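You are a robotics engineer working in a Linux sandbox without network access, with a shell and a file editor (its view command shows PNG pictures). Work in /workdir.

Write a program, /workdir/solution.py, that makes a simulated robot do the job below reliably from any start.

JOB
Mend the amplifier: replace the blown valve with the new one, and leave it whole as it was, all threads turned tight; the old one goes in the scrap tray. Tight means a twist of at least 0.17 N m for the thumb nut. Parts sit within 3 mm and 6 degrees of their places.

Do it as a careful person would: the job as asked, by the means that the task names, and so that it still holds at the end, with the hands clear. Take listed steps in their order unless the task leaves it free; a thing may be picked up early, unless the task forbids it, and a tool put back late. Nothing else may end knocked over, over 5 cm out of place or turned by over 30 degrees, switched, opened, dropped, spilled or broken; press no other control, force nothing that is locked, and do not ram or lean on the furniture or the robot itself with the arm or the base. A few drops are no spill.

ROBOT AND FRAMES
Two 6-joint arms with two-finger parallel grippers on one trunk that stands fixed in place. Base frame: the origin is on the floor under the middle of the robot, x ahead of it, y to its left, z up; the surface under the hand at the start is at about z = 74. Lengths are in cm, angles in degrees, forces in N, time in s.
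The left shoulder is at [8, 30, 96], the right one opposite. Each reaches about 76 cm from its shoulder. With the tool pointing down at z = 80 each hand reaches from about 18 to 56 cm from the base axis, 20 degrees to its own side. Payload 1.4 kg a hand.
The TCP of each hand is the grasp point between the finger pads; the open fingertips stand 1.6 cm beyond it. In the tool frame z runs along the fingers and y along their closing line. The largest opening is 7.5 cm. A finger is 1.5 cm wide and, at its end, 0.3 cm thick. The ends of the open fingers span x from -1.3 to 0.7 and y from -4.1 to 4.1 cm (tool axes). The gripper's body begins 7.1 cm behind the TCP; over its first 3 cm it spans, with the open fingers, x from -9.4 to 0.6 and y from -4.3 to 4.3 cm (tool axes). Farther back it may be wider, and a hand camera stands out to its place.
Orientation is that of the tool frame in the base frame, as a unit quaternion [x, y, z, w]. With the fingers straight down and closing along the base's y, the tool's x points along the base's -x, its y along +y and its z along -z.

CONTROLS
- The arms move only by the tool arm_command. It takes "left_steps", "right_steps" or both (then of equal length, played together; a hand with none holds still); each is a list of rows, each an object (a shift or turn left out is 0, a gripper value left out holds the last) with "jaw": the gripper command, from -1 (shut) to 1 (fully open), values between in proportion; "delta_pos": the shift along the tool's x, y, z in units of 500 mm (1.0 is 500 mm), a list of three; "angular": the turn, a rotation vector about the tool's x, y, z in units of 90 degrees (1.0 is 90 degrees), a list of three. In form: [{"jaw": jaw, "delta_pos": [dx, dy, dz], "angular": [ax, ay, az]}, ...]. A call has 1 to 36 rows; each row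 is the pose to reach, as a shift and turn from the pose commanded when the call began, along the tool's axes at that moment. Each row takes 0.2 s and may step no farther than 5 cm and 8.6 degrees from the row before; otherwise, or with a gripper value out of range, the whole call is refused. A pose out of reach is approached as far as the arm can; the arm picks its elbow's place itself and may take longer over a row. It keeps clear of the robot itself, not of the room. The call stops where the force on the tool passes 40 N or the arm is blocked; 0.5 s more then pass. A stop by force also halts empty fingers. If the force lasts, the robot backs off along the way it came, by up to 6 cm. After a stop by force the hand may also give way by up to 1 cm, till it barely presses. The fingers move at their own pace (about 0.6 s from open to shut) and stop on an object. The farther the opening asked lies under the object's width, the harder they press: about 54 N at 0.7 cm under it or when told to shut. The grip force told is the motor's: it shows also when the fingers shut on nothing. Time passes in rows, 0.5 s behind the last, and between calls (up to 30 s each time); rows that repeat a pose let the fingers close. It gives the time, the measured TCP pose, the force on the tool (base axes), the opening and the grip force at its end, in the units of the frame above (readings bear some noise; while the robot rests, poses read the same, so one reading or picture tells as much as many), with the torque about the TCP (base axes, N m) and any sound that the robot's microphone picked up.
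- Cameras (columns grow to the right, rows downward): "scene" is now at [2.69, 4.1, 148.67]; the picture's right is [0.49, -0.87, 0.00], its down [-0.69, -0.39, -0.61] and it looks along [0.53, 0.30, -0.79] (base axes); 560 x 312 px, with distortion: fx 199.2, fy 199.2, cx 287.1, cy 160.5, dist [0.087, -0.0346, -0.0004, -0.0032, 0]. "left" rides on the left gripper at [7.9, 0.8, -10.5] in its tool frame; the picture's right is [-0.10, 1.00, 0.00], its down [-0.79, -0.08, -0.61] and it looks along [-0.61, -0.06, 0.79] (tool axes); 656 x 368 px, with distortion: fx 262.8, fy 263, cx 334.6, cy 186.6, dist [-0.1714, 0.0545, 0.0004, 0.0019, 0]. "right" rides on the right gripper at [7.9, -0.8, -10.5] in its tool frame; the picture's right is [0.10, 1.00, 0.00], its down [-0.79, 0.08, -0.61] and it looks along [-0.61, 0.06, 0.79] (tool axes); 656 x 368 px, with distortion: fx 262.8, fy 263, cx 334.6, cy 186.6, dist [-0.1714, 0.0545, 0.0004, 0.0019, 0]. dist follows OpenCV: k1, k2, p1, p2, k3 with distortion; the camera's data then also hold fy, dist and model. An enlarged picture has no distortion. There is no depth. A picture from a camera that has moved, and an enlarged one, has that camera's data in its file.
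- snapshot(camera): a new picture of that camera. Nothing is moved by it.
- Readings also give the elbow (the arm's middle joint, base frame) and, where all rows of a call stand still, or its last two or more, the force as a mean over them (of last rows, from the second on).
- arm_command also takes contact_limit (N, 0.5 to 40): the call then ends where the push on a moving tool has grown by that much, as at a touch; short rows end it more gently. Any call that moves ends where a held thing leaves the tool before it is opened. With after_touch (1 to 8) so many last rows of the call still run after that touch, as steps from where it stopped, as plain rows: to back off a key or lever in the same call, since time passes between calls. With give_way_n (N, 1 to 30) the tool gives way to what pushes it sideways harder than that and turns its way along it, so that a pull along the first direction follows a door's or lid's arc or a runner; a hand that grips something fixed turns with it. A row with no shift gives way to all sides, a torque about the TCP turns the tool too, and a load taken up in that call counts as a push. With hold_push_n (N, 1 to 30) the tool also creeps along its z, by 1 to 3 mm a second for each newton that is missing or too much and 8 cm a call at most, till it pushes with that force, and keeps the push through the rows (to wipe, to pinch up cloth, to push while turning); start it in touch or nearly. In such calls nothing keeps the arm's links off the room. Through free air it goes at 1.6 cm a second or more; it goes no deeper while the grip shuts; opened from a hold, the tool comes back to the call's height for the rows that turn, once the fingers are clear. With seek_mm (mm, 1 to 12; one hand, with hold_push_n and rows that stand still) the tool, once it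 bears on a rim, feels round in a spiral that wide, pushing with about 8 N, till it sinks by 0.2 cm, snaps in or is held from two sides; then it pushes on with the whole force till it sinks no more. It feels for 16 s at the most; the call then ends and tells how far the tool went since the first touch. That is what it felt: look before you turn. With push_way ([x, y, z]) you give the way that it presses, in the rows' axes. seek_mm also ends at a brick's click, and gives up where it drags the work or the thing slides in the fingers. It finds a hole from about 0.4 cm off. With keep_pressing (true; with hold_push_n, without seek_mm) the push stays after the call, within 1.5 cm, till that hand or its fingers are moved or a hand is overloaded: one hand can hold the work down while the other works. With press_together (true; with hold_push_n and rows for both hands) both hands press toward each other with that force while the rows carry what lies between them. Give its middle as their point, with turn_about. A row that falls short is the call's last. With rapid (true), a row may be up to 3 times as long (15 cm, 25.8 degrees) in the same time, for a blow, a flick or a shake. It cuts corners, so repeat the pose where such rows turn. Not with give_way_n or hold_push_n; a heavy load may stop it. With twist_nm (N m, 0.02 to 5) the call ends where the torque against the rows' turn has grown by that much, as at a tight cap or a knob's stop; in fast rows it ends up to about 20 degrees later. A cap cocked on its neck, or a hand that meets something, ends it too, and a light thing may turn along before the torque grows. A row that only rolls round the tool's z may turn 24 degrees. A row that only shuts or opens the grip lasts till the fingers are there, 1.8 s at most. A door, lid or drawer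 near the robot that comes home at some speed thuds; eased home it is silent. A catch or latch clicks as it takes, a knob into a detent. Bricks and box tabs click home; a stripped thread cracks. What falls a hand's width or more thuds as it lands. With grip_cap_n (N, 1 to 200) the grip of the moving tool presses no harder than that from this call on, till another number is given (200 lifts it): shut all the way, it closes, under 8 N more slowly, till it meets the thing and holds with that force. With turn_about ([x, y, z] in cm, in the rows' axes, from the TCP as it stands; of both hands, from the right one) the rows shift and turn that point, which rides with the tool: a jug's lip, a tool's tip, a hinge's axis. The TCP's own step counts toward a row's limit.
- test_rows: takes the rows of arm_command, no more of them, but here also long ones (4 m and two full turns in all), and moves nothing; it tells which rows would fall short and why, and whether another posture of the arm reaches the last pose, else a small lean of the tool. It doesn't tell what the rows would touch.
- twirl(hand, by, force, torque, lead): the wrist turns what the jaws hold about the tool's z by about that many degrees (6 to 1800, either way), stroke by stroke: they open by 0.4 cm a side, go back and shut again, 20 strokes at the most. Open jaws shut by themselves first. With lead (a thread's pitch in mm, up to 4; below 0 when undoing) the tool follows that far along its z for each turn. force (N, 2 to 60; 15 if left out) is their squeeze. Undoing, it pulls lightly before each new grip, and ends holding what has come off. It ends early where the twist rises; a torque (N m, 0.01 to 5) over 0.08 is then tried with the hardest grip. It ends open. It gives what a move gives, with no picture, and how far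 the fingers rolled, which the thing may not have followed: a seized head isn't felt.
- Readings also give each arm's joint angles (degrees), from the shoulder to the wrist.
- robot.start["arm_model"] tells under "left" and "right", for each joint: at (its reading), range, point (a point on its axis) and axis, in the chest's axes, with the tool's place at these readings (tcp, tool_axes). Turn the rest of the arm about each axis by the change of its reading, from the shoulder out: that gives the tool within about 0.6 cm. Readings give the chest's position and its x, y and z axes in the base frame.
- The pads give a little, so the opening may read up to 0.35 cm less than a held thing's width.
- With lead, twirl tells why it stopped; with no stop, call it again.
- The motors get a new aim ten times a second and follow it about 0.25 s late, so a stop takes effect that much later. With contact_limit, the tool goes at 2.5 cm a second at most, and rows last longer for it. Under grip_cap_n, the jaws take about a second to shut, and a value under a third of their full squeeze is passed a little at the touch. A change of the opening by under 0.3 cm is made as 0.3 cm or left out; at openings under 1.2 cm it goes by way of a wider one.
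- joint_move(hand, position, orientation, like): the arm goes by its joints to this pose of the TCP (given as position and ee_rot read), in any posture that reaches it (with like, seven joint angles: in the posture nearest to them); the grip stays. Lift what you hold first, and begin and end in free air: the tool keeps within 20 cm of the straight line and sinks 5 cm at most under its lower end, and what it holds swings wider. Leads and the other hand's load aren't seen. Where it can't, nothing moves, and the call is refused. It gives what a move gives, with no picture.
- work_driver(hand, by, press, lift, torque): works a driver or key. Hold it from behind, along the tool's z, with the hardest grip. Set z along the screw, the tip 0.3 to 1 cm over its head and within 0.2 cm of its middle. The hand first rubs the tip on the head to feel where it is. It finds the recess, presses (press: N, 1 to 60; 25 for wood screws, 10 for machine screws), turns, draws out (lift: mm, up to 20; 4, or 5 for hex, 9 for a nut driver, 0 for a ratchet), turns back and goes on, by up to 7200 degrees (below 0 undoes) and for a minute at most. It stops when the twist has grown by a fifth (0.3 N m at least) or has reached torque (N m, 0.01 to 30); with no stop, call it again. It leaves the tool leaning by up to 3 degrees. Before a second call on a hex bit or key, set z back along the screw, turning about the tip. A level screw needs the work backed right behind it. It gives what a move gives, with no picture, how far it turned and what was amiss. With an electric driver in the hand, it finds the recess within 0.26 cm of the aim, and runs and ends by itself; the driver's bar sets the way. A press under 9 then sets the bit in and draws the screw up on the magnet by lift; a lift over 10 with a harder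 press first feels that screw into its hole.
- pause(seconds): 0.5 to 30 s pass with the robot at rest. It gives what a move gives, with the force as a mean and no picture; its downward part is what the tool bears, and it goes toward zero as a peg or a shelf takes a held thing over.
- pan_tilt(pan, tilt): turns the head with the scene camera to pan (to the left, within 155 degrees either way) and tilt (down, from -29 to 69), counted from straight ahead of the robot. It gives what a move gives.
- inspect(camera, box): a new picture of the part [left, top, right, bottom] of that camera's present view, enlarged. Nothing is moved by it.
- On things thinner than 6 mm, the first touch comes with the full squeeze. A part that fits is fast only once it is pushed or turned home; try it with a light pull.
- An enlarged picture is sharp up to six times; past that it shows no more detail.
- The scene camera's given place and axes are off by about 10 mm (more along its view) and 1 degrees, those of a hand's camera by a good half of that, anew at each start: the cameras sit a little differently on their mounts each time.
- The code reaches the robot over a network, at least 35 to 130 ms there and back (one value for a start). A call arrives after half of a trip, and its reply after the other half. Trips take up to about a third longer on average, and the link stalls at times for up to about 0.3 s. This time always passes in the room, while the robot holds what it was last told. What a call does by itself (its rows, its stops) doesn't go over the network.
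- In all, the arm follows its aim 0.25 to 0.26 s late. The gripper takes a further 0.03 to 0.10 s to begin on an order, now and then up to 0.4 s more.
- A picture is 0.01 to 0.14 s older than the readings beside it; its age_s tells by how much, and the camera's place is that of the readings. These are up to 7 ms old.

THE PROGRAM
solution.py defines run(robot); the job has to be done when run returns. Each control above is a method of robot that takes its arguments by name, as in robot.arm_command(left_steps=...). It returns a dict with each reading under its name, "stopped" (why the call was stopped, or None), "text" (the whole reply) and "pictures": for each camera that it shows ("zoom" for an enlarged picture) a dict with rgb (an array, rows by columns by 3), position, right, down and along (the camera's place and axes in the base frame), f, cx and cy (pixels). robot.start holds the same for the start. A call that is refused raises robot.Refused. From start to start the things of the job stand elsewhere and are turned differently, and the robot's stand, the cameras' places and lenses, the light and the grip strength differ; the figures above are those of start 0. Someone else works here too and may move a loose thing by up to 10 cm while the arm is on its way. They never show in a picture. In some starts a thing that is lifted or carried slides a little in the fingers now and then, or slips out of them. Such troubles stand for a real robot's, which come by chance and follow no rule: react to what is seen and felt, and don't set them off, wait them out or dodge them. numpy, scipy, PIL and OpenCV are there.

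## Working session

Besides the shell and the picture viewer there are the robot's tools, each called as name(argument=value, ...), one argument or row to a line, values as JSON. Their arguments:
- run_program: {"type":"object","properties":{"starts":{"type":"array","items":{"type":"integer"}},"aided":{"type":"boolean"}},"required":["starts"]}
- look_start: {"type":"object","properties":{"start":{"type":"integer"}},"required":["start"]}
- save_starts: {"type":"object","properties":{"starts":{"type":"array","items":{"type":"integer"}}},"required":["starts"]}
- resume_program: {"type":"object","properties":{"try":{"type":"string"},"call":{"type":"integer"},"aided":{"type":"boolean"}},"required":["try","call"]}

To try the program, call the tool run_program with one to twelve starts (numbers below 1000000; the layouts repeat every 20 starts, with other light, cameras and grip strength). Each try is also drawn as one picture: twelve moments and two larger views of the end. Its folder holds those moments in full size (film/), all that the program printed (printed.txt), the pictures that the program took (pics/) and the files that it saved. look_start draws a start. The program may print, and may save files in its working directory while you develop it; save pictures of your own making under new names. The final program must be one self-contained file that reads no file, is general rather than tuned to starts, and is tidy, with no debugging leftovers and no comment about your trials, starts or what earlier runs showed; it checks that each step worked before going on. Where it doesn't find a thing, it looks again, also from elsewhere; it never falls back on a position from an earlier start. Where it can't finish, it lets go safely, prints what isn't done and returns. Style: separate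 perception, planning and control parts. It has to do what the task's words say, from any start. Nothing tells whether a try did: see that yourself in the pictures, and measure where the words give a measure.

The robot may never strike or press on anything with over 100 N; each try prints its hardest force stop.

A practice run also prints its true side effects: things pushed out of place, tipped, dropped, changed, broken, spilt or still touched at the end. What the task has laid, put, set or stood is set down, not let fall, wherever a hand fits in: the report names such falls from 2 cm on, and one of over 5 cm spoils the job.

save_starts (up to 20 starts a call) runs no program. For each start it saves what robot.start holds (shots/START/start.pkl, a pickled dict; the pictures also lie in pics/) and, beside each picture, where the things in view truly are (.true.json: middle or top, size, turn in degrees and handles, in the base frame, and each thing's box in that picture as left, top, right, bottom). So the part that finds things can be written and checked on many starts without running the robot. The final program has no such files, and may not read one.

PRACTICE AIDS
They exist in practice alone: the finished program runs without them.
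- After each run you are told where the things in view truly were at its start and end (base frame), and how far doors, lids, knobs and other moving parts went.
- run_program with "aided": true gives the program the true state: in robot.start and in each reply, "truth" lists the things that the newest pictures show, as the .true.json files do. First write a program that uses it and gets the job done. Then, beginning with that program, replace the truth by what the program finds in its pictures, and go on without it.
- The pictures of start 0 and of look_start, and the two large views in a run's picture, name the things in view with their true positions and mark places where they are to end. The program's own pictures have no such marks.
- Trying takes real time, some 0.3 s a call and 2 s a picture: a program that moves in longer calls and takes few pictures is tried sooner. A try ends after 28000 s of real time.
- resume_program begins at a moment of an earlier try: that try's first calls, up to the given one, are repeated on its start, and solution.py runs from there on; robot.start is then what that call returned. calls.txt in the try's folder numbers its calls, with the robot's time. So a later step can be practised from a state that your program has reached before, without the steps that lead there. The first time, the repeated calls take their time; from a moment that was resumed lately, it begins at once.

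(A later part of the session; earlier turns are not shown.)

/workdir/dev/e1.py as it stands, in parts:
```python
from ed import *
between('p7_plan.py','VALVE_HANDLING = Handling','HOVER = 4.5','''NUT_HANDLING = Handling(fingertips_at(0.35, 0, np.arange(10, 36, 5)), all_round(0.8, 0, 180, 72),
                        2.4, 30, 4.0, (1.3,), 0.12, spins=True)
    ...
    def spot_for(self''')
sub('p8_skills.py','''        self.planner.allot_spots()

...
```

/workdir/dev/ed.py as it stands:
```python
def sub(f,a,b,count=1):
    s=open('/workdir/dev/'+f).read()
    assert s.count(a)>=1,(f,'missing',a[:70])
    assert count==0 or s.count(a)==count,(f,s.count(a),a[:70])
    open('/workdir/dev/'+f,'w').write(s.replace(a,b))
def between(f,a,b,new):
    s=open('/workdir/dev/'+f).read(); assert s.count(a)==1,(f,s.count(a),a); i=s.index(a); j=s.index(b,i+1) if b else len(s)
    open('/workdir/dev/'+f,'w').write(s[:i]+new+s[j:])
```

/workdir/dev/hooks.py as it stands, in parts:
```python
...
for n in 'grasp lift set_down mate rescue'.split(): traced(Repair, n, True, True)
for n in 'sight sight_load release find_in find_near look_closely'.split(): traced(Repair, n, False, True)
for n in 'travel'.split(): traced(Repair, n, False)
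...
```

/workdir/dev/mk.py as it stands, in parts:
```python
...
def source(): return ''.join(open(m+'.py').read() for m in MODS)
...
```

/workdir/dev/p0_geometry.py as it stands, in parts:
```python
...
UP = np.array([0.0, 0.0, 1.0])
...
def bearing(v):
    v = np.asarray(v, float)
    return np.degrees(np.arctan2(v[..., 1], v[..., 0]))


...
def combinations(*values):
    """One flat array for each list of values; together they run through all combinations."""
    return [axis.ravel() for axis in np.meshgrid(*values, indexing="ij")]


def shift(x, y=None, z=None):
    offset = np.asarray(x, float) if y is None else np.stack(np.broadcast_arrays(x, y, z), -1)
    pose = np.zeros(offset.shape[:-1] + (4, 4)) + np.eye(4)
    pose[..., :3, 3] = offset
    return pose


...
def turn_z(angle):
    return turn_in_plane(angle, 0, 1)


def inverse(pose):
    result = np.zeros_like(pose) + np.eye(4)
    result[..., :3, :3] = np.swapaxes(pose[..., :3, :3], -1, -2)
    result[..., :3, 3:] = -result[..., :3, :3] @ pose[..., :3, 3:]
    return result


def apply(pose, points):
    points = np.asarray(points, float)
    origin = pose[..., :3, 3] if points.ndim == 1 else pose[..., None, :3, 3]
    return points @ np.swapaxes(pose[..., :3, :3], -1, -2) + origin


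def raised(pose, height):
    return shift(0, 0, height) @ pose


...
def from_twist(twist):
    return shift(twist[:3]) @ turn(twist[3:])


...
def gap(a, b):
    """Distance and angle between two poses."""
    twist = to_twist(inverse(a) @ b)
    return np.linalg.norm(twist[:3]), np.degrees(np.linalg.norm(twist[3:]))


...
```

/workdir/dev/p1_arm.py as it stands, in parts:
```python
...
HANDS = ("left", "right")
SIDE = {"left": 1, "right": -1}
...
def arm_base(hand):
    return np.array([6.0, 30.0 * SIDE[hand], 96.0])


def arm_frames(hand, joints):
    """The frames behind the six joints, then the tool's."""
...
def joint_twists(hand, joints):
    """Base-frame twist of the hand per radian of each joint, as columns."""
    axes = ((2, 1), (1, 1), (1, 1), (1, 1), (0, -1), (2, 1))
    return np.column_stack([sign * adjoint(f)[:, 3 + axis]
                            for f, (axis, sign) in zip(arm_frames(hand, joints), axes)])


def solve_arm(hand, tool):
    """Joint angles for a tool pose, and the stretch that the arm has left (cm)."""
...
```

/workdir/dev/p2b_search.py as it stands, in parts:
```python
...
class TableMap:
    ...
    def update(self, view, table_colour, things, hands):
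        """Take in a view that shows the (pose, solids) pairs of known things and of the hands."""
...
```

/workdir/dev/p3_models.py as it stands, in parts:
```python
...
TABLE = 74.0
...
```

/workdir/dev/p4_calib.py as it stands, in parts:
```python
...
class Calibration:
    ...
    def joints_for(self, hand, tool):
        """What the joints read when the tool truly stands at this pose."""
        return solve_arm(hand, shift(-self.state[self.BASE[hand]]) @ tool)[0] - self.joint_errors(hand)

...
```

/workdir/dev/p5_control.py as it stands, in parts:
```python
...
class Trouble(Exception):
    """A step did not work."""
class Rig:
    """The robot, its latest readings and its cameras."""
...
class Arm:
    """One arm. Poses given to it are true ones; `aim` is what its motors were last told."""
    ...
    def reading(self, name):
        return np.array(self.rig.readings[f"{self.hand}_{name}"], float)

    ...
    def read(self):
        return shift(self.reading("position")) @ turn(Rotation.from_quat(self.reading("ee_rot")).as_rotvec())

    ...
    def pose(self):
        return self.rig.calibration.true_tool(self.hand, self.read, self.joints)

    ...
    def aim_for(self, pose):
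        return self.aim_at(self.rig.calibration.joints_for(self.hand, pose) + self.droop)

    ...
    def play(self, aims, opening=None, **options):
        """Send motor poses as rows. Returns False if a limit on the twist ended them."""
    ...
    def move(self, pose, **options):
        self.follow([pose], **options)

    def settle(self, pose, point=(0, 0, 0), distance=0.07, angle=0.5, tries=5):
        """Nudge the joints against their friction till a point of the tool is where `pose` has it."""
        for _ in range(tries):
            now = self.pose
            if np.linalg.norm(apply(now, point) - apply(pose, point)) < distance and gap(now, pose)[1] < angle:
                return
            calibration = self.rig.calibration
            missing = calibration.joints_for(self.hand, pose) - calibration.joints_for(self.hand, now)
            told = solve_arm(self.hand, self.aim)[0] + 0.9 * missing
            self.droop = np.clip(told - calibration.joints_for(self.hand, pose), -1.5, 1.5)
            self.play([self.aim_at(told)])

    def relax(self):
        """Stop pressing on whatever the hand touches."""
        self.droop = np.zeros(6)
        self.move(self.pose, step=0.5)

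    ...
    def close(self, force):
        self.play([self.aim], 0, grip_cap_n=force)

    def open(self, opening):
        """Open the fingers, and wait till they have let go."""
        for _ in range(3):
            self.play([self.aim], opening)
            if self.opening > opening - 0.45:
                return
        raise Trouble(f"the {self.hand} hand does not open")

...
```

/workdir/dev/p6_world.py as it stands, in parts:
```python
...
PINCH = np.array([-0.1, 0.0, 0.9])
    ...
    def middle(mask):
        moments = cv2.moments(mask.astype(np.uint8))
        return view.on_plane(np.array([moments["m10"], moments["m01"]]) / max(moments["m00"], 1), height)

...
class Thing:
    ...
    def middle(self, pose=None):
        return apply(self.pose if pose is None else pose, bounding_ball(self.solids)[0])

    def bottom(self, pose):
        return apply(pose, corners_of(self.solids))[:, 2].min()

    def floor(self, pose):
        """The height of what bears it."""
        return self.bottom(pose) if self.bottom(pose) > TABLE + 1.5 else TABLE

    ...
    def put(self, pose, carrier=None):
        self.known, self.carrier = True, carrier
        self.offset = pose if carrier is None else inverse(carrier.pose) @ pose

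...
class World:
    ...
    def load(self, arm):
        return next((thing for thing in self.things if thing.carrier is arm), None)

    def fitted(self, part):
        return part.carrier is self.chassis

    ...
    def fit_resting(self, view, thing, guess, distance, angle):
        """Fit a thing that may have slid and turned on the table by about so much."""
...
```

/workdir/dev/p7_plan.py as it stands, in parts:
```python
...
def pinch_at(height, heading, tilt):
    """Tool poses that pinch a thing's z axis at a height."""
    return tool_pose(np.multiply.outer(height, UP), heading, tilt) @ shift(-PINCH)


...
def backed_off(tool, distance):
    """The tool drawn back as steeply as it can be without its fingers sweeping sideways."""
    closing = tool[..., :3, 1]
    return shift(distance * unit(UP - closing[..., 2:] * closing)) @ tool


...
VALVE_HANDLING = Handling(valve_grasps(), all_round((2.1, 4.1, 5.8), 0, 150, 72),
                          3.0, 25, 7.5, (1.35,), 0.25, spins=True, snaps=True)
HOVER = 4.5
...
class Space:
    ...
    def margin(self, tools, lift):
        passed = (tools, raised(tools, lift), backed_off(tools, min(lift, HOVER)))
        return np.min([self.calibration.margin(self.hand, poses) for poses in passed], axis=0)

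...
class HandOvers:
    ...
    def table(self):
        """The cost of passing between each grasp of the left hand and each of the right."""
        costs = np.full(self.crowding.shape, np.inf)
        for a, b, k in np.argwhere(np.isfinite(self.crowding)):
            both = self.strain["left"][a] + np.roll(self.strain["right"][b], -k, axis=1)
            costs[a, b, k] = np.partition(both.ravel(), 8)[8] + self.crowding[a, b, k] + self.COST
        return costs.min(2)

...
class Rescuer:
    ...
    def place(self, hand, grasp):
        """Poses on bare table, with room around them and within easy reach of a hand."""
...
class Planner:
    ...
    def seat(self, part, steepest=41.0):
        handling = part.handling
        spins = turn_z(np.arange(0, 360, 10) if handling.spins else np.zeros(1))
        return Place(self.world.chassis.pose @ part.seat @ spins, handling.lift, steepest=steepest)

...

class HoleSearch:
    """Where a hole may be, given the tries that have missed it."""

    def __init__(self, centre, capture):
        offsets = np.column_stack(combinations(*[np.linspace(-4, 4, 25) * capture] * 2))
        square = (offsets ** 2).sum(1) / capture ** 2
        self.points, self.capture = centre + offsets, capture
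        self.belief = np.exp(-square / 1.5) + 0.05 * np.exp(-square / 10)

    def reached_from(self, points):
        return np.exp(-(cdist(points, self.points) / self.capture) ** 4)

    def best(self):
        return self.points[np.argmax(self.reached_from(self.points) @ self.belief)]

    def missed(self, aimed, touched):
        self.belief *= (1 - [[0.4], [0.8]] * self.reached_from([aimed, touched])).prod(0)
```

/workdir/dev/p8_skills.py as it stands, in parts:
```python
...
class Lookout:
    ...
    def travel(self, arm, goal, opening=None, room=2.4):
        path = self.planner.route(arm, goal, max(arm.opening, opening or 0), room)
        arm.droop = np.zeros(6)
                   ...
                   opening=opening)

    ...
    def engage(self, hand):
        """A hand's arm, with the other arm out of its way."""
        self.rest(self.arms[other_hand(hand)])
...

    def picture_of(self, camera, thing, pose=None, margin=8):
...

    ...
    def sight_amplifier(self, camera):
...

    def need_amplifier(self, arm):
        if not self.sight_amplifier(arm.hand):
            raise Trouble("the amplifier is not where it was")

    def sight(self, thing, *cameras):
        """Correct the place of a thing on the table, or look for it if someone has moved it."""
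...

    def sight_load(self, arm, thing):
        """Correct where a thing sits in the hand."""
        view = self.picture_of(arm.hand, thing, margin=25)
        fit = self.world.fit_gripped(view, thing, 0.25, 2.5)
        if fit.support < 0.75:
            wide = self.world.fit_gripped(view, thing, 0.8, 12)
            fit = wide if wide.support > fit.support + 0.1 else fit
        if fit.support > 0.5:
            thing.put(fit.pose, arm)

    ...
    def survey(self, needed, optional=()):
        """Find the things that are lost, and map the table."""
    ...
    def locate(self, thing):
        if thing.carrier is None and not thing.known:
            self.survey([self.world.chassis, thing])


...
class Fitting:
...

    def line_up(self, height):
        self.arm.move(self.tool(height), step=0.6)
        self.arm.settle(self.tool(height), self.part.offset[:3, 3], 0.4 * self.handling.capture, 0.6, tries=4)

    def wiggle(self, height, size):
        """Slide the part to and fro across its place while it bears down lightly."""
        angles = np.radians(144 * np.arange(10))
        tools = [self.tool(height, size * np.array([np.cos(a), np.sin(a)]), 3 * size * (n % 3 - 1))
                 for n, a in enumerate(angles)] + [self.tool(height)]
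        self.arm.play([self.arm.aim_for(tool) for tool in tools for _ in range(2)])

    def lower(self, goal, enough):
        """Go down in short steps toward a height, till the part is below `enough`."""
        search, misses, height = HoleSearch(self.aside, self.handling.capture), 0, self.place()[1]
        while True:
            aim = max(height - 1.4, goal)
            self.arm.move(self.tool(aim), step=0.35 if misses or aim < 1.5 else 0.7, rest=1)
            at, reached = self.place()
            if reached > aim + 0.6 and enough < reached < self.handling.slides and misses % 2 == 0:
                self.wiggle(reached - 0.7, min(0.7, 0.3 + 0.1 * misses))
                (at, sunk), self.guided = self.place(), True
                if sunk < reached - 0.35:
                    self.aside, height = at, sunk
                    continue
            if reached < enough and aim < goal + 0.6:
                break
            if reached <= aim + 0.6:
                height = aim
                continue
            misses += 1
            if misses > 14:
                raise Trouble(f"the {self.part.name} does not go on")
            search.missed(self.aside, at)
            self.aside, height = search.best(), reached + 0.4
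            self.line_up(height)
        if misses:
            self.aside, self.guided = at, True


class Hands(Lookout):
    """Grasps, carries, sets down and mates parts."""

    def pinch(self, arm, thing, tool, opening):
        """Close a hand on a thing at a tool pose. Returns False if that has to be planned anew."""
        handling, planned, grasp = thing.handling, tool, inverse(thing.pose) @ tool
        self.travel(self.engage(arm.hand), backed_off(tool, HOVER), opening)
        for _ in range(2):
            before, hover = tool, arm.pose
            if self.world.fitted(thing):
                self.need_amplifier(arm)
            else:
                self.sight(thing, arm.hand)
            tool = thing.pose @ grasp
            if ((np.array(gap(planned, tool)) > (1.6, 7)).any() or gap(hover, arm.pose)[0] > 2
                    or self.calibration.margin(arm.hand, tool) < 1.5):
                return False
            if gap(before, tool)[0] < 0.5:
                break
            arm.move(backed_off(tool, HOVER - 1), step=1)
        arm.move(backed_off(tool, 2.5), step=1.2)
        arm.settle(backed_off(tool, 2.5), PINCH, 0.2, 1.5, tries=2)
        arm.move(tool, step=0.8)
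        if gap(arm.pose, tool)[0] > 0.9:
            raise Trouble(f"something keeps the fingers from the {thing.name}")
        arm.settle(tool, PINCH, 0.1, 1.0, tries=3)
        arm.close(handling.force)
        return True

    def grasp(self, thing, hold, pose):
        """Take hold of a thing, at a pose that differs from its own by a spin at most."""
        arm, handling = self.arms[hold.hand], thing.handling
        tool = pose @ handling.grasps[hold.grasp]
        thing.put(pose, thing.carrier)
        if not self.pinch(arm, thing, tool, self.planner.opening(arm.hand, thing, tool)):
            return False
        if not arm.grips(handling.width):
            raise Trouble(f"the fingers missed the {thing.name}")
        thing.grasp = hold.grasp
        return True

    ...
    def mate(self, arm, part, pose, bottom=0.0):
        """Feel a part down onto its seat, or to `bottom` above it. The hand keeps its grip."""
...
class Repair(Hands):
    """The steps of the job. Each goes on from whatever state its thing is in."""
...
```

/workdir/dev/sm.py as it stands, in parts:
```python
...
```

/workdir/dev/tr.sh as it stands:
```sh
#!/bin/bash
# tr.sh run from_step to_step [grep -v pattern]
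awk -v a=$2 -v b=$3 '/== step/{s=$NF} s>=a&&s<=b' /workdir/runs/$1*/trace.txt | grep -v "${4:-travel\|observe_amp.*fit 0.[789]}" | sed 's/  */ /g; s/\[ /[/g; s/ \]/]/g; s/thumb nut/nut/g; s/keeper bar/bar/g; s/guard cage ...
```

```bash
cd /workdir/dev; mkdir -p old/0800; cp p*.py hooks.py old/0800/; cat > /tmp/e.py <<'EOF'
import sys; sys.path.insert(0,'/workdir/dev')
from ed import *
# --- control
between('p5_control.py','    def settle(self','    def relax(self','''    def trim(self, pose, gain):
        """Learn from how far the joints have stayed short of a pose that they were told."""
        calibration = self.rig.calibration
        goal, told = calibration.joints_for(self.hand, pose), solve_arm(self.hand, self.aim)[0]
        self.droop = np.clip(told - goal + gain * (goal - calibration.joints_for(self.hand, self.pose)), -1.8, 1.8)

    def settle(self, pose, point=(0, 0, 0), distance=0.07, angle=0.5, tries=5):
        """Nudge the joints against their friction till a point of the tool is where `pose` has it."""
        for _ in range(tries):
            near = np.linalg.norm(apply(self.pose, point) - apply(pose, point)) < distance
            if near and gap(self.pose, pose)[1] < angle or self.reading("contact_force")[2] > 10:
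                return
            self.trim(pose, 0.9)
            self.play([self.aim_for(pose)])

''')
# --- skills
sub('p8_skills.py','''        if not self.sight_amplifier(arm.hand):
            raise Trouble("the amplifier is not where it was")''','''        if not (self.sight_amplifier(arm.hand) or self.sight_amplifier("scene")):
            raise Trouble("the amplifier is not where it was")''')
sub('p8_skills.py','''    def sight_load(self, arm, thing):''','''    def seems_moved(self, camera, thing):
        """Whether a picture speaks against the place of a thing on the table."""
        fit = self.world.fit_resting(self.picture_of(camera, thing, margin=25), thing, thing.pose, 0.6, 4)
        return fit.amount > 25 and (fit.support < 0.45 or np.linalg.norm(thing.middle(fit.pose) - thing.middle()) > 0.6)

    def sight_load(self, arm, thing):''')
sub('p8_skills.py','''        if thing.carrier is None and not thing.known:
            self.survey([self.world.chassis, thing])
''','''        """See to it that a loose thing is known, and lies level with what bears it."""
        if thing.carrier is None:
            if not thing.known:
                self.survey([self.world.chassis, thing])
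            thing.put(raised(thing.pose, thing.floor(thing.pose) - thing.bottom(thing.pose)))
''')
between('p8_skills.py','    def pinch(self','    def grasp(self','''    def aim_from_above(self, arm, thing, grasp, planned):
        """Look at a thing from over it. Returns the tool's pose for a grasp, unless that is far from the plan."""
        tool = thing.pose @ grasp
        for _ in range(2):
            before, hover = tool, arm.pose
            if self.world.fitted(thing):
                self.need_amplifier(arm)
            else:
                self.sight(thing, arm.hand)
            tool = thing.pose @ grasp
            if ((np.array(gap(planned, tool)) > (1.6, 7)).any() or gap(hover, arm.pose)[0] > 2
                    or self.calibration.margin(arm.hand, tool) < 1.5):
                return None
            if gap(before, tool)[0] < 0.5:
                break
            arm.move(backed_off(tool, HOVER - 1), step=1)
        return tool

    def pinch(self, arm, thing, planned, opening):
        """Close a hand on a thing at a tool pose. Returns False if that has to be planned anew."""
        grasp = inverse(thing.pose) @ planned
        self.travel(self.engage(arm.hand), backed_off(planned, HOVER), opening)
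        for trusted in (self.world.fitted(thing), True):
            tool = self.aim_from_above(arm, thing, grasp, planned)
            if tool is None:
                return False
            arm.move(backed_off(tool, 2.5), step=1.2)
            arm.settle(backed_off(tool, 2.5), PINCH, 0.2, 1.5, tries=2)
            if trusted or not self.seems_moved(arm.hand, thing):
                break
            arm.move(backed_off(tool, HOVER), step=1.2)
        arm.move(tool, step=0.8)
        if gap(arm.pose, tool)[0] > 0.9:
            raise Trouble(f"something keeps the fingers from the {thing.name}")
        arm.settle(tool, PINCH, 0.1, 1.0, tries=3)
        arm.close(thing.handling.force)
        return True

''')
EOF
python3 /tmp/e.py; cat ed.py; grep -n "droop" p8_skills.py
```

```text
def sub(f,a,b,count=1):
    s=open('/workdir/dev/'+f).read()
    assert s.count(a)>=1,(f,'missing',a[:70])
    assert count==0 or s.count(a)==count,(f,s.count(a),a[:70])
    open('/workdir/dev/'+f,'w').write(s.replace(a,b))
def between(f,a,b,new):
    s=open('/workdir/dev/'+f).read(); assert s.count(a)==1,(f,s.count(a),a); i=s.index(a); j=s.index(b,i+1) if b else len(s)
    open('/workdir/dev/'+f,'w').write(s[:i]+new+s[j:])
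23:        arm.droop = np.zeros(6)
305:            thing.grasp, thing.bias, arm.droop = None, np.eye(4), np.zeros(6)
334:        arm.droop = np.zeros(6)
502:        self.arm.droop /= 2
```

```bash
cd /workdir/dev; cat > /tmp/e.py <<'EOF'
import sys; sys.path.insert(0,'/workdir/dev')
from ed import *
between('p8_skills.py','    def line_up(self','    def wiggle(self','''    def go(self, height, step):
        """Aim for a height. Returns whether the part gets down to it."""
        self.arm.move(self.tool(height), step=step, rest=1)
        return self.place()[1] < height + 0.6

    def line_up(self, height):
        """Come to a height from above, so that the joints trail as they will farther down."""
        for _ in range(3):
            self.go(height + (0.5 if self.guided else 1.3), 0.7)
            if self.guided:
                return
            if self.go(height, 0.45):
                self.arm.trim(self.tool(height), 0.6)
            if np.linalg.norm(self.place()[0] - self.aside) < self.handling.capture:
                return

''')
between('p8_skills.py','    def lower(self','\n\nclass Hands','''    def lower(self, goal, enough):
        """Go down in short steps toward a height, till the part is below `enough`."""
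        search, misses, height = HoleSearch(self.aside, self.handling.capture), 0, self.place()[1]
        while True:
            start, height = self.place()[0], max(height - 1.4, goal)
            free = self.go(height, 0.35 if misses or height < 1.5 else 0.7)
            at, reached = self.place()
            if not self.guided and (free and goal > 0.5 or reached > self.handling.lift - 1.5):
                self.arm.trim(self.tool(height), 0.6)
                free = True
            if not free and enough < reached < self.handling.slides and misses % 2 == 0:
                self.wiggle(reached - 0.7, min(0.7, 0.35 + 0.1 * misses))
                (at, sunk), self.guided = self.place(), True
                if sunk < reached - 0.35:
                    self.aside, height = at, sunk
                    continue
            if reached < enough and height < goal + 0.6:
                break
            if not free:
                misses += 1
                if misses > 18:
                    raise Trouble(f"the {self.part.name} does not go on")
                search.missed(start, at)
                self.aside, height = search.best(), reached + 0.4
                self.line_up(height)
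        if misses:
            self.aside, self.guided = at, True
''')
sub('p8_skills.py','''                self.sight_amplifier(arm.hand)
            fitting.line_up(following + 0.4)
''','''                self.sight_amplifier(arm.hand)
                fitting.line_up(following + 0.4)
''')
between('p7_plan.py','class HoleSearch',None,'''class HoleSearch:
    """Where a hole may be, given the tries that have missed it. A part skids a little as it lands."""

    def __init__(self, centre, capture):
        offsets = np.column_stack(combinations(*[np.linspace(-4.5, 4.5, 25) * capture] * 2))
        square = (offsets ** 2).sum(1) / capture ** 2
        self.points, self.capture, self.skid = centre + offsets, capture, np.zeros(2)
        self.belief = np.exp(-square / 2.5) + 0.05 * np.exp(-square / 12)

    def reached_from(self, starts, skid):
        distances = np.min([cdist(starts + part * skid, self.points) for part in np.linspace(0, 1, 7)], axis=0)
        return np.exp(-(distances / self.capture) ** 4)

    def best(self):
        return self.points[np.argmax(self.reached_from(self.points, 0.7 * self.skid) @ self.belief)]

    def missed(self, start, end):
        self.belief *= 1 - 0.65 * self.reached_from(start[None], end - start)[0]
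        self.skid = (self.skid + end - start) / 2
''')
sub('p7_plan.py','3.0, 25, 7.5, (1.35,), 0.25, spins=True','3.0, 25, 7.5, (1.35,), 0.14, spins=True')
EOF
python3 /tmp/e.py
cat > /tmp/a.py <<'EOF'
import pickle,numpy as np,re
np.set_printoptions(precision=2,suppress=True,linewidth=200)
D=pickle.load(open('/workdir/dev/fr.pkl','rb'))
for (run,hand),s in D.items():
    t=open('/workdir/runs/%s/trace.txt'%run).read()
    m=re.search(r'^\s*(\d+) +\S+ +mate\(%s, guard cage'%hand,t,re.M)
    if m:
        n=int(m.group(1)); r=np.array([c[1]-c[2] for c in s if n<c[0]<n+8]); print(run,hand,r.min(0),r.max(0))
EOF
python3 /tmp/a.py
```

```text
023_start10 right [-0.09 -0.65 -0.37 -0.72 -1.64 -0.12] [ 0.06 -0.35  0.09 -0.14 -1.43  0.11]
023_start3 left [ 0.13 -0.77 -0.98 -0.63  0.16  0.21] [ 0.41  0.02 -0.61 -0.48  0.35  0.47]
023_start6 left [ 0.06 -1.21 -0.8  -1.54 -0.35  0.08] [ 0.4  -0.51  0.22 -0.63 -0.02  0.29]
023_start7 left [ 0.01 -1.12 -0.   -2.07 -0.04  0.24] [ 0.15 -0.56  0.43 -1.43  0.48  0.34]
026_start25 left [-0.04 -1.49 -0.41 -1.15  0.24  0.03] [ 0.   -0.67  0.03 -0.84  0.48  0.21]
026_start31 left [-0.45 -1.2  -0.57 -1.15  0.97 -0.54] [-0.16 -0.53 -0.02 -0.68  1.41 -0.06]
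026_start38 left [-0.31 -1.15 -0.38 -1.26  0.78 -0.17] [-0.2  -1.05 -0.05 -0.96  1.01  0.17]
026_start40 left [-0.03 -1.23 -0.13 -1.55  0.07  0.47] [ 0.11 -0.95  0.27 -1.22  0.28  0.55]
031_start42 left [-0.21 -1.52 -0.31 -1.51 -0.06  0.08] [-0.11 -1.06  0.07 -1.15  0.26  0.17]
031_start44 right [-0.43  1.02 -3.89  0.53 -0.16 -0.29] [-0.14  1.35 -3.07  1.35  0.43  0.04]
031_start48 left [ 0.35 -0.82 -0.61 -1.6  -0.04  0.15] [ 0.53  0.18  0.34 -0.67  0.32  0.43]
```

```bash
cd /workdir/dev; sed -i 's/, -1.8, 1.8)/, -2.4, 2.4)/' p5_control.py; W=170 ./tr.sh 031_start44 10 10 "zzz" | head -30; cat > /tmp/a.py <<'EOF'
import pickle,numpy as np,re
np.set_printoptions(precision=2,suppress=True,linewidth=200)
D=pickle.load(open('/workdir/dev/fr.pkl','rb'))
for c in D['031_start44','right']:
    if 660<c[0]<690: print(c[0],c[3],c[1],c[1]-c[2],c[4])
EOF
python3 /tmp/a.py
```

```text
 659 871.4 == step 10
 659 871.4 fit_part(cage)
 659 871.4 bring(cage, ., r15)
 659 871.4 transfer(cage, .) -> r15 cost -1.4 
 659 871.4 grasp(cage, r15, @[49.8 8.8 74.1])
 660 873.9 travel(right, @[49.4 8.2 91.1], 3.75) -> None 
 661 873.9 fit_resting(view661, cage, @[49.8 8.8 74.1], 0.60, 4) -> fit 0.91/275 
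 661 873.9 sight(cage, right) -> cage at [49.68 8.76 80.35] err [0.28 1.46 0.05] tilt 0.9/0 
 667 879.7 close 200 width 1.36 grip 60.5
 667 879.7 -> True cage at [49.68 8.76 80.35] err [0.28 1.46 0.05] tilt 0.9/0 
 667 879.7 lift(right, cage)
 670 883.1 -> cage at [49.73 8.34 84.63] err [0.53 1.34 0.13] tilt 0.8/1 
 670 883.1 transfer(cage, .) -> r15 cost 3.5 
 670 883.1 mate(right, cage, @[47. -8.2 79.3])
 671 887.8 travel(right, @[46.4 -8.3 105.3]) -> None 
 672 887.8 observe_amplifier(view672) -> None 
 672 887.8 !! TROUBLE the amplifier is not where it was
 672 887.8 recover(cage)
 672 887.8 back_off()
 674 889.6 survey((amplifier), ())
 678 890.7 observe_amplifier(view678) -> fit 0.93/249 
 679 898.9 travel(right, @[23.2 -54.6 102.]) -> None 
 682 900.0 fit_part(cage)
 682 900.0 bring(cage, ., r15)
 682 900.0 transfer(cage, .) -> r15 cost 3.5 
 682 900.0 mate(right, cage, @[47.1 -8.2 79.3])
 683 907.6 travel(right, @[46.4 -8.2 105.3]) -> None 
 684 907.6 observe_amplifier(view684) -> None 
 684 907.6 !! TROUBLE the amplifier is not where it was
 684 907.6 recover(cage)
662 2 [39.21 46.39 66.65 29.39  3.72 -5.37] [ 0.01  1.43 -1.77  1.65  0.64  0.03] [0.9 0.1 3.4]
663 1 [39.22 47.69 65.06 30.87  4.29 -5.34] [-0.04  1.07 -1.91  1.63  0.62 -0.01] [-5.  -4.  -0.9]
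664 1 [39.18 47.49 64.79 31.    4.32 -5.37] [ 0.05  0.85 -1.42  1.53  0.23  0.02] [7.6 6.1 1.7]
665 4 [39.22 48.83 68.56 26.15  4.29 -5.34] [-0.09  1.28 -1.72  1.72  0.44 -0.05] [-8.8 -7.  -0.2]
666 1 [39.17 49.01 68.37 26.34  4.12 -5.38] [-0.02  1.08 -1.27  1.28  0.22 -0.01] [ 0.  -1.   0.8]
667 1 [39.17 49.01 68.37 26.34  4.12 -5.38] [-0.07  1.12 -1.38  1.39  0.49  0.03] [-0.9 -0.8  0.5]
668 5 [39.24 46.79 67.08 28.72  3.63 -5.41] [ 0.03 -0.8  -1.7   0.86 -0.02  0.11] [ 0.6  0.9 -3.4]
669 3 [39.24 45.87 62.97 33.75  3.63 -5.41] [ 0.06 -0.75 -1.91  0.18 -0.16  0.14] [-1.2 -0.9 -4.8]
670 1 [39.29 45.21 61.24 33.91  3.48 -5.28] [ 0.35 -0.46 -2.44  0.35 -0.09  0.14] [-8.2 -5.8 -4.6]
671 20 [ 30.5   18.68  72.35  54.14 -14.6   15.92] [-0.43  1.35 -3.07  0.53  0.43 -0.29] [-1.1  0.7 -0.8]
674 2 [ 30.9   18.47  69.27  58.51 -15.06  16.16] [-0.14  1.02 -3.89  1.35 -0.16  0.04] [-0.7 -1.5 -3.3]
679 35 [-55.04  -2.08  98.13  66.48   0.11  -1.9 ] [ 0.93 -0.53 -1.91  1.22 -1.01  0.89] [ 1.1 -2.  -0.7]
683 32 [ 30.51  18.73  72.29  54.16 -14.64  15.94] [-0.03  1.05 -3.05  0.21 -0.42  0.12] [-4.7 -3.3 -5.8]
686 4 [ 30.52  20.67  61.77  64.53 -14.2   15.8 ] [-0.12  1.98 -4.77  1.98  0.01  0.11] [-3.  -1.7 -4.3]
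```

```bash
cd /workdir/dev; sed -i 's/, -2.4, 2.4)/, -3, 3)/' p5_control.py; cat mk.py | head -40; cat > mock.py <<'EOF'
"""Monte Carlo of Fitting on a mock arm (play + noise + frictionless catch)."""
import sys; sys.path.insert(0,'/workdir/dev'); import mk
if len(sys.argv)>1 and sys.argv[1]=='old':
    src=''.join(open('/workdir/dev/old/0800/'+f).read() for f in 'p0_geometry.py p1_arm.py p2_fit.py p3_models.py p2b_search.py p4_calib.py p6_world.py p7_plan.py p5_control.py p8_skills.py'.split())
else: src=mk.source()
exec(src)
rng=np.random.default_rng(1)
class Bot:
    class Refused(Exception): pass
    def __init__(s,hand,tool,foot,hole,catch,cap):
        s.hand,s.foot,s.hole,s.catch,s.cap=hand,foot,hole,catch,cap
        s.half=np.array([.12,.45,.22,.22,.2,.2])*rng.uniform(.6,1.5,6); s.mid=rng.normal(0,[.15,.45,.3,.4,.3,.1])
        s.aim=tool; s.q=solve_arm(hand,tool)[0]-s.mid+s.half*rng.choice([-1,1],6); s.inside=False; s.calls=0; s.fmax=0; s.f=0
        s.start=dict(s.read(),pictures={}); 
    def read(s):
        out={'stopped':None,'text':''}
        for h in HANDS:
            T=arm_frames(h,s.q)[-1]; side=SIDE[h]; q=s.q
            out.update({h+'_position':T[:3,3],h+'_ee_rot':Rotation.from_matrix(T[:3,:3]).as_quat(),h+'_joint angles':[-side*q[0],q[1],0,q[2],q[3],90+side*q[4],-side*q[5]],h+'_width':2.8,h+'_gripper_force':20,h+'_contact_force':[0,0,s.f]})
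        return out
    def at(s,q): return apply(arm_frames(s.hand,q)[-1],s.foot)
    def arm_command(s,**k):
        s.calls+=1; base=s.aim; last=solve_arm(s.hand,base)[0]
        for row in k[s.hand+'_steps']:
            s.aim=base@from_twist(np.r_[np.array(row['delta_pos'])*50,np.array(row['angular'])*np.pi/2])
            goal=solve_arm(s.hand,s.aim@from_twist(np.r_[rng.normal(0,.06,3),rng.normal(0,.002,3)]))[0]
            for a in np.linspace(last,goal,4)[1:]:
                def sol(f):
                    p=s.at(s.q); t=joint_twists(s.hand,s.q).T@np.r_[f*UP,np.cross(p,f*UP)]/100
                    c=a-s.mid+np.degrees(t/Arm.STIFFNESS); return np.clip(s.q,c-s.half,c+s.half)
                q=sol(0); p=s.at(q); s.f=0
                if np.linalg.norm(s.at(s.q)[:2]-s.hole[:2])<s.cap and p[2]<s.hole[2]+s.catch: s.inside=True
                floor=s.hole[2]+(0.1 if s.inside else s.catch)
                if p[2]>s.hole[2]+s.catch: s.inside=False
                if p[2]<floor:
                    lo,hi=0,40
                    for _ in range(9):
                        f=(lo+hi)/2; q=sol(f)
                        if s.at(q)[2]<floor: lo=f
                        else: hi=f
                    s.f=f; s.fmax=max(s.fmax,f)
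                s.q=q
            last=goal
        return s.read()
def trial(hand,xy,tilt):
    amp=shift(*xy,TABLE); seat=amp@shift(0,0,5.5)@turn_z(bearing(np.r_[xy,0]-arm_base(hand))); grasp=pinch_at(5.5,0,tilt)
    tool=raised(seat,7.5)@grasp
    bot=Bot(hand,tool,inverse(grasp)[:3,3],seat[:3,3]+np.r_[rng.normal(0,.12,2),0],1.2,0.11)
    J=Repair(Rig(bot)); J.calibration.amplifier=amp; arm=J.arms[hand]; arm.aim=tool; v=J.world.new_valve; v.carrier,v.offset=arm,inverse(grasp)
    J.travel=lambda *a,**k:None; J.need_amplifier=J.sight_amplifier=lambda *a:True; J.sight_load=lambda *a:None
    M=[0]; f=HoleSearch.missed
    def g(s,*a): M[0]+=1; f(s,*a)
    HoleSearch.missed=g
    try: J.mate(arm,v,seat); ok=bot.inside
    except Trouble: ok=None
    HoleSearch.missed=f
    return ok,M[0],bot.calls,bot.fmax
for case in (('left',(45,28),15),('left',(47,-8),40),('right',(44,12),45),('right',(38,-20),20)):
    R=[trial(*case) for _ in range(30)]; m=np.array([r[1] for r in R])
    print(case,'ok',sum(r[0] is True for r in R),'wrong',sum(r[0] is False for r in R),'gave up',sum(r[0] is None for r in R),'misses mean %.1f'%m.mean(),np.percentile(m,[50,90]),'calls %.0f'%np.mean([r[2] for r in R]),'F %.1f'%max(r[3] for r in R))
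EOF
(OMP_NUM_THREADS=1 python3 mock.py old > /tmp/o1 2>&1 &  OMP_NUM_THREADS=1 python3 mock.py > /tmp/o2 2>&1; wait); tail -8 /tmp/o1 /tmp/o2
```

```text
#!/usr/bin/env python3
"""mk.py final | mk.py dev [last=N] [patience=N] [resume=RUN:STEP] [extra.py]"""
import sys,pickle,zlib,base64,glob,os
os.chdir('/workdir/dev')
MODS='p0_geometry p1_arm p2_fit p3_models p2b_search p4_calib p6_world p7_plan p5_control p8_skills'.split()
def source(): return ''.join(open(m+'.py').read() for m in MODS)
if __name__=='__main__':
    s=source()
    if sys.argv[1]=='dev':
        s+=open('hooks.py').read()
        for a in sys.argv[2:]:
            if a.endswith('.py'): s+='\n'+open(a).read(); continue
            k,v=a.split('=')
            if k=='resume':
                r,st=v.split(':'); d=glob.glob('/workdir/runs/%s*'%r)[0]; S=pickle.load(open(d+'/log.pkl','rb'))[2][int(st)]
                s+='\nRESUME=%r\n'%base64.b64encode(zlib.compress(pickle.dumps(S))).decode(); print('resume',os.path.basename(d),'call',S[1])
            else: s+='\n%s=%s\n'%(k.upper(),v)
    open('../solution.py','w').write(s); exec(compile(s,'solution.py','exec'),{'__name__':'__main__'}); os.system('date')tail: option used in invalid context -- 8
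```

```bash
cat /tmp/o1 | tail -n 8; cat /tmp/o2 | tail -n 8
```

```text
('left', (45, 28), 15) ok 23 wrong 0 gave up 7 misses mean 6.2 [ 3.5 14.1] calls 43 F 6.2
('left', (47, -8), 40) ok 16 wrong 0 gave up 14 misses mean 9.9 [11.5 15. ] calls 62 F 2.6
('right', (44, 12), 45) ok 20 wrong 0 gave up 10 misses mean 8.5 [ 9.5 14.1] calls 55 F 2.7
('right', (38, -20), 20) ok 18 wrong 0 gave up 12 misses mean 9.7 [12.5 14. ] calls 58 F 5.9
('left', (45, 28), 15) ok 30 wrong 0 gave up 0 misses mean 1.5 [1.  3.1] calls 16 F 5.9
('left', (47, -8), 40) ok 30 wrong 0 gave up 0 misses mean 1.7 [2. 3.] calls 17 F 2.4
('right', (44, 12), 45) ok 30 wrong 0 gave up 0 misses mean 1.4 [1. 3.] calls 15 F 2.7
('right', (38, -20), 20) ok 30 wrong 0 gave up 0 misses mean 2.0 [1.5 4.2] calls 17 F 6.0
```

```bash
cd /workdir/dev; sed -i "s/for n in 'sight sight_load release find_in find_near look_closely'.split()/for n in 'sight sight_load release find_in find_near look_closely seems_moved'.split()/" hooks.py; ./mk.py dev patience=8
```

```text
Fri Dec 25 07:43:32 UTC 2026
```

run_program(
  starts=[44,54,43,49],
  aided=true,
)

```text
start 44: the program ran to its end; ended at 995 s after 685 calls; force stops 0; side effects: none; picture: runs/032_start44/film.png
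truly, at the start (base frame, cm): valve amplifier middle [47.0, -12.7, 82.6], turned -173.0 degrees; guard cage middle [46.6, -9.0, 85.7], turned -173.0 degrees; new valve middle [42.4, -36.1, 75.6], turned -168.0 degrees; valve shield middle [46.6, -9.0, 83.8], turned -173.0 degrees; thumb nut middle [53.4, -8.2, 90.6], turned -173.0 degrees; thumb nut middle [39.8, -9.7, 90.6], turned -173.0 degrees; scrap tray top [22.6, -30.8, 74.4], turned 45.0 degrees; valve stand middle [32.9, -40.2, 74.9], turned -135.0 degrees; scrap tray middle [22.6, -30.8, 75.5], turned -135.0 degrees; leaflet middle [67.1, -39.8, 87.3], turned -142.0 degrees; black jack socket middle [15.2, -57.9, 74.7], turned -135.0 degrees; white jack socket middle [11.2, -53.4, 74.7], turned -135.0 degrees; red potentiometer middle [11.0, -62.2, 75.7], turned -135.0 degrees; blue potentiometer middle [6.7, -57.9, 75.7], turned -135.0 degrees
truly, at the end (base frame, cm): valve amplifier middle [47.0, -12.7, 82.6], turned -173.0 degrees; guard cage middle [46.7, -8.9, 85.7], turned -173.0 degrees; valve shield middle [46.6, -9.0, 83.8], turned -173.0 degrees; thumb nut middle [53.4, -8.2, 90.6], turned 161.0 degrees; thumb nut middle [39.8, -9.7, 90.6], turned -82.0 degrees; blown valve middle [22.5, -31.3, 76.0], turned 3.0 degrees; scrap tray top [22.6, -30.8, 74.4], turned 45.0 degrees; black jack socket middle [15.2, -57.9, 74.7], turned -135.0 degrees; valve stand middle [32.9, -40.2, 74.9], turned -135.0 degrees; foot switch middle [8.3, -69.4, 76.0], turned -135.0 degrees; yellow potentiometer middle [2.5, -53.7, 75.7], turned -135.0 degrees; circuit board middle [0.7, -61.8, 75.6], turned -135.0 degrees; parts rest middle [0.7, -61.8, 74.6], turned -135.0 degrees; scrap tray middle [22.6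, -30.8, 75.5], turned -135.0 degrees; leaflet middle [13.1, -89.5, 87.3], turned -135.0 degrees; pedal base middle [-6.9, -69.4, 75.0], turned -135.0 degrees
undone: [] time 995.1

start 54: the program ran to its end; ended at 996 s after 605 calls; force stops 0; side effects: none; picture: runs/032_start54/film.png
truly, at the start (base frame, cm): valve amplifier middle [49.1, 7.7, 82.6], turned -109.0 degrees; guard cage middle [45.5, 9.0, 85.7], turned -109.0 degrees; new valve middle [65.2, 1.6, 75.6], turned -99.0 degrees; valve shield middle [45.5, 9.0, 83.8], turned -109.0 degrees; thumb nut middle [47.8, 15.4, 90.6], turned -109.0 degrees; thumb nut middle [43.3, 2.6, 90.6], turned -109.0 degrees; scrap tray top [52.7, -15.8, 74.4], turned 90.0 degrees; transistor middle [48.7, -46.2, 74.7], turned -90.0 degrees; scrap tray middle [52.7, -15.8, 75.5], turned -90.0 degrees; yellow potentiometer middle [54.7, -46.2, 75.7], turned -90.0 degrees; pedal battery middle [47.7, -53.2, 74.8], turned -90.0 degrees; circuit board middle [59.2, -53.2, 75.6], turned -90.0 degrees; valve stand middle [66.7, -15.2, 74.9], turned -90.0 degrees; parts rest middle [59.2, -53.2, 74.6], turned -90.0 degrees; pedal base middle [59.2, -64.0, 75.0], turned -90.0 degrees
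truly, at the end (base frame, cm): valve amplifier middle [49.1, 7.7, 82.6], turned -109.0 degrees; guard cage middle [45.6, 9.0, 85.7], turned -109.0 degrees; valve shield middle [45.5, 9.0, 83.8], turned -109.0 degrees; thumb nut middle [47.8, 15.4, 90.6], turned -17.0 degrees; thumb nut middle [43.3, 2.6, 90.6], turned 138.0 degrees; blown valve middle [52.2, -16.3, 76.0], turned -178.0 degrees; scrap tray top [52.7, -15.8, 74.4], turned 90.0 degrees; pedal battery middle [47.7, -53.2, 74.8], turned -90.0 degrees; transistor middle [48.7, -46.2, 74.7], turned -90.0 degrees; yellow potentiometer middle [54.7, -46.2, 75.7], turned -90.0 degrees; transistor middle [54.7, -40.0, 74.7], turned -90.0 degrees; circuit board middle [59.2, -53.2, 75.6], turned -90.0 degrees; parts rest middle [59.2, -53.2, 74.6], turned -90.0 degrees; pedal base middle [59.2, -64.0, 75.0], turned -90.0 degrees
undone: [] time 995.7

start 43: the program ran to its end; ended at 910 s after 593 calls; force stops 0; side effects: none; picture: runs/032_start43/film.png
truly, at the start (base frame, cm): valve amplifier middle [41.4, 11.6, 82.6], turned -74.0 degrees; guard cage middle [37.7, 10.6, 85.7], turned -74.0 degrees; new valve middle [64.3, -11.8, 75.5], turned 54.0 degrees; valve shield middle [37.7, 10.6, 83.8], turned -74.0 degrees; thumb nut middle [35.9, 17.1, 90.6], turned -74.0 degrees; thumb nut middle [39.6, 4.0, 90.6], turned -74.0 degrees; scrap tray top [37.7, -15.8, 74.4], turned 90.0 degrees; transistor middle [39.7, -40.0, 74.7], turned -90.0 degrees; white jack socket middle [45.7, -39.8, 74.7], turned -90.0 degrees; scrap tray middle [37.7, -15.8, 75.5], turned -90.0 degrees; black jack socket middle [51.7, -40.2, 74.7], turned -90.0 degrees; yellow potentiometer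 middle [39.7, -46.2, 75.7], turned -90.0 degrees; blue potentiometer middle [45.7, -46.2, 75.7], turned -90.0 degrees; valve stand middle [51.7, -15.2, 74.9], turned -90.0 degrees; red potentiometer middle [51.7, -46.2, 75.7], turned -90.0 degrees; circuit board middle [44.2, -53.2, 75.6], turned -90.0 degrees
truly, at the end (base frame, cm): valve amplifier middle [41.4, 11.6, 82.6], turned -74.0 degrees; guard cage middle [37.8, 10.6, 85.7], turned -74.0 degrees; new valve middle [37.7, 10.6, 83.5], turned 163.0 degrees; valve shield middle [37.7, 10.6, 83.8], turned -74.0 degrees; thumb nut middle [35.9, 17.1, 90.6], turned -143.0 degrees; thumb nut middle [39.6, 4.0, 90.6], turned -151.0 degrees; blown valve middle [38.7, -15.4, 76.0], turned -17.0 degrees; scrap tray top [37.7, -15.8, 74.4], turned 90.0 degrees; pedal battery middle [32.7, -53.2, 74.8], turned -90.0 degrees; yellow potentiometer middle [39.7, -46.2, 75.7], turned -90.0 degrees; circuit board middle [44.2, -53.2, 75.6], turned -90.0 degrees; parts rest middle [44.2, -53.2, 74.6], turned -90.0 degrees; pedal base middle [44.2, -64.0, 75.0], turned -90.0 degrees; blue potentiometer middle [45.7, -46.2, 75.7], turned -90.0 degrees; white jack socket middle [45.7, -39.8, 74.7], turned -90.0 degrees; pedal cover middle [44.2, -74.8, 75.5], turned -90.0 degrees
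undone: [] time 909.7

start 49: the program ran to its end; ended at 961 s after 602 calls; force stops 0; side effects: none; picture: runs/032_start49/film.png
truly, at the start (base frame, cm): valve amplifier middle [47.7, 10.3, 82.6], turned -74.0 degrees; guard cage middle [44.0, 9.2, 85.7], turned -74.0 degrees; new valve middle [69.3, 15.0, 75.5], turned -141.0 degrees; valve shield middle [44.0, 9.2, 83.8], turned -74.0 degrees; thumb nut middle [42.1, 15.7, 90.6], turned -74.0 degrees; thumb nut middle [45.9, 2.7, 90.6], turned -74.0 degrees; scrap tray top [62.6, -9.3, 74.4], turned 135.0 degrees; scrap tray middle [62.6, -9.3, 75.5], turned -45.0 degrees; leaflet middle [73.8, 31.5, 87.3], turned -43.0 degrees; transistor middle [81.2, -33.6, 74.7], turned -45.0 degrees; transistor middle [81.1, -25.0, 74.7], turned -45.0 degrees
truly, at the end (base frame, cm): valve amplifier middle [47.7, 10.3, 82.6], turned -74.0 degrees; guard cage middle [44.0, 9.3, 85.7], turned -74.0 degrees; new valve middle [44.0, 9.2, 83.5], turned -151.0 degrees; valve shield middle [44.0, 9.2, 83.8], turned -74.0 degrees; thumb nut middle [42.1, 15.8, 90.6], turned -106.0 degrees; thumb nut middle [45.9, 2.7, 90.6], turned -23.0 degrees; blown valve middle [63.4, -9.2, 75.9], turned 83.0 degrees; scrap tray top [62.6, -9.3, 74.4], turned 135.0 degrees
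undone: [] time 960.9
```

```bash
cd /workdir/dev; ./sm.py 032; grep -h "TROUBLE\|seems_moved.*True\|OUT OF\|!! stopped" ../runs/032*/trace.txt | grep -v "torque grew" | cut -c1-160; cat ../runs/032_start44/printed.txt
```

```text
032_start43 7:h1 9:w1 10:w1
032_start44 7:h1 9:m2w2 10:w1
032_start49 9:w1 10:w1
032_start54 9:w1 10:w1 12:m1
undone: [] time 995.1
```

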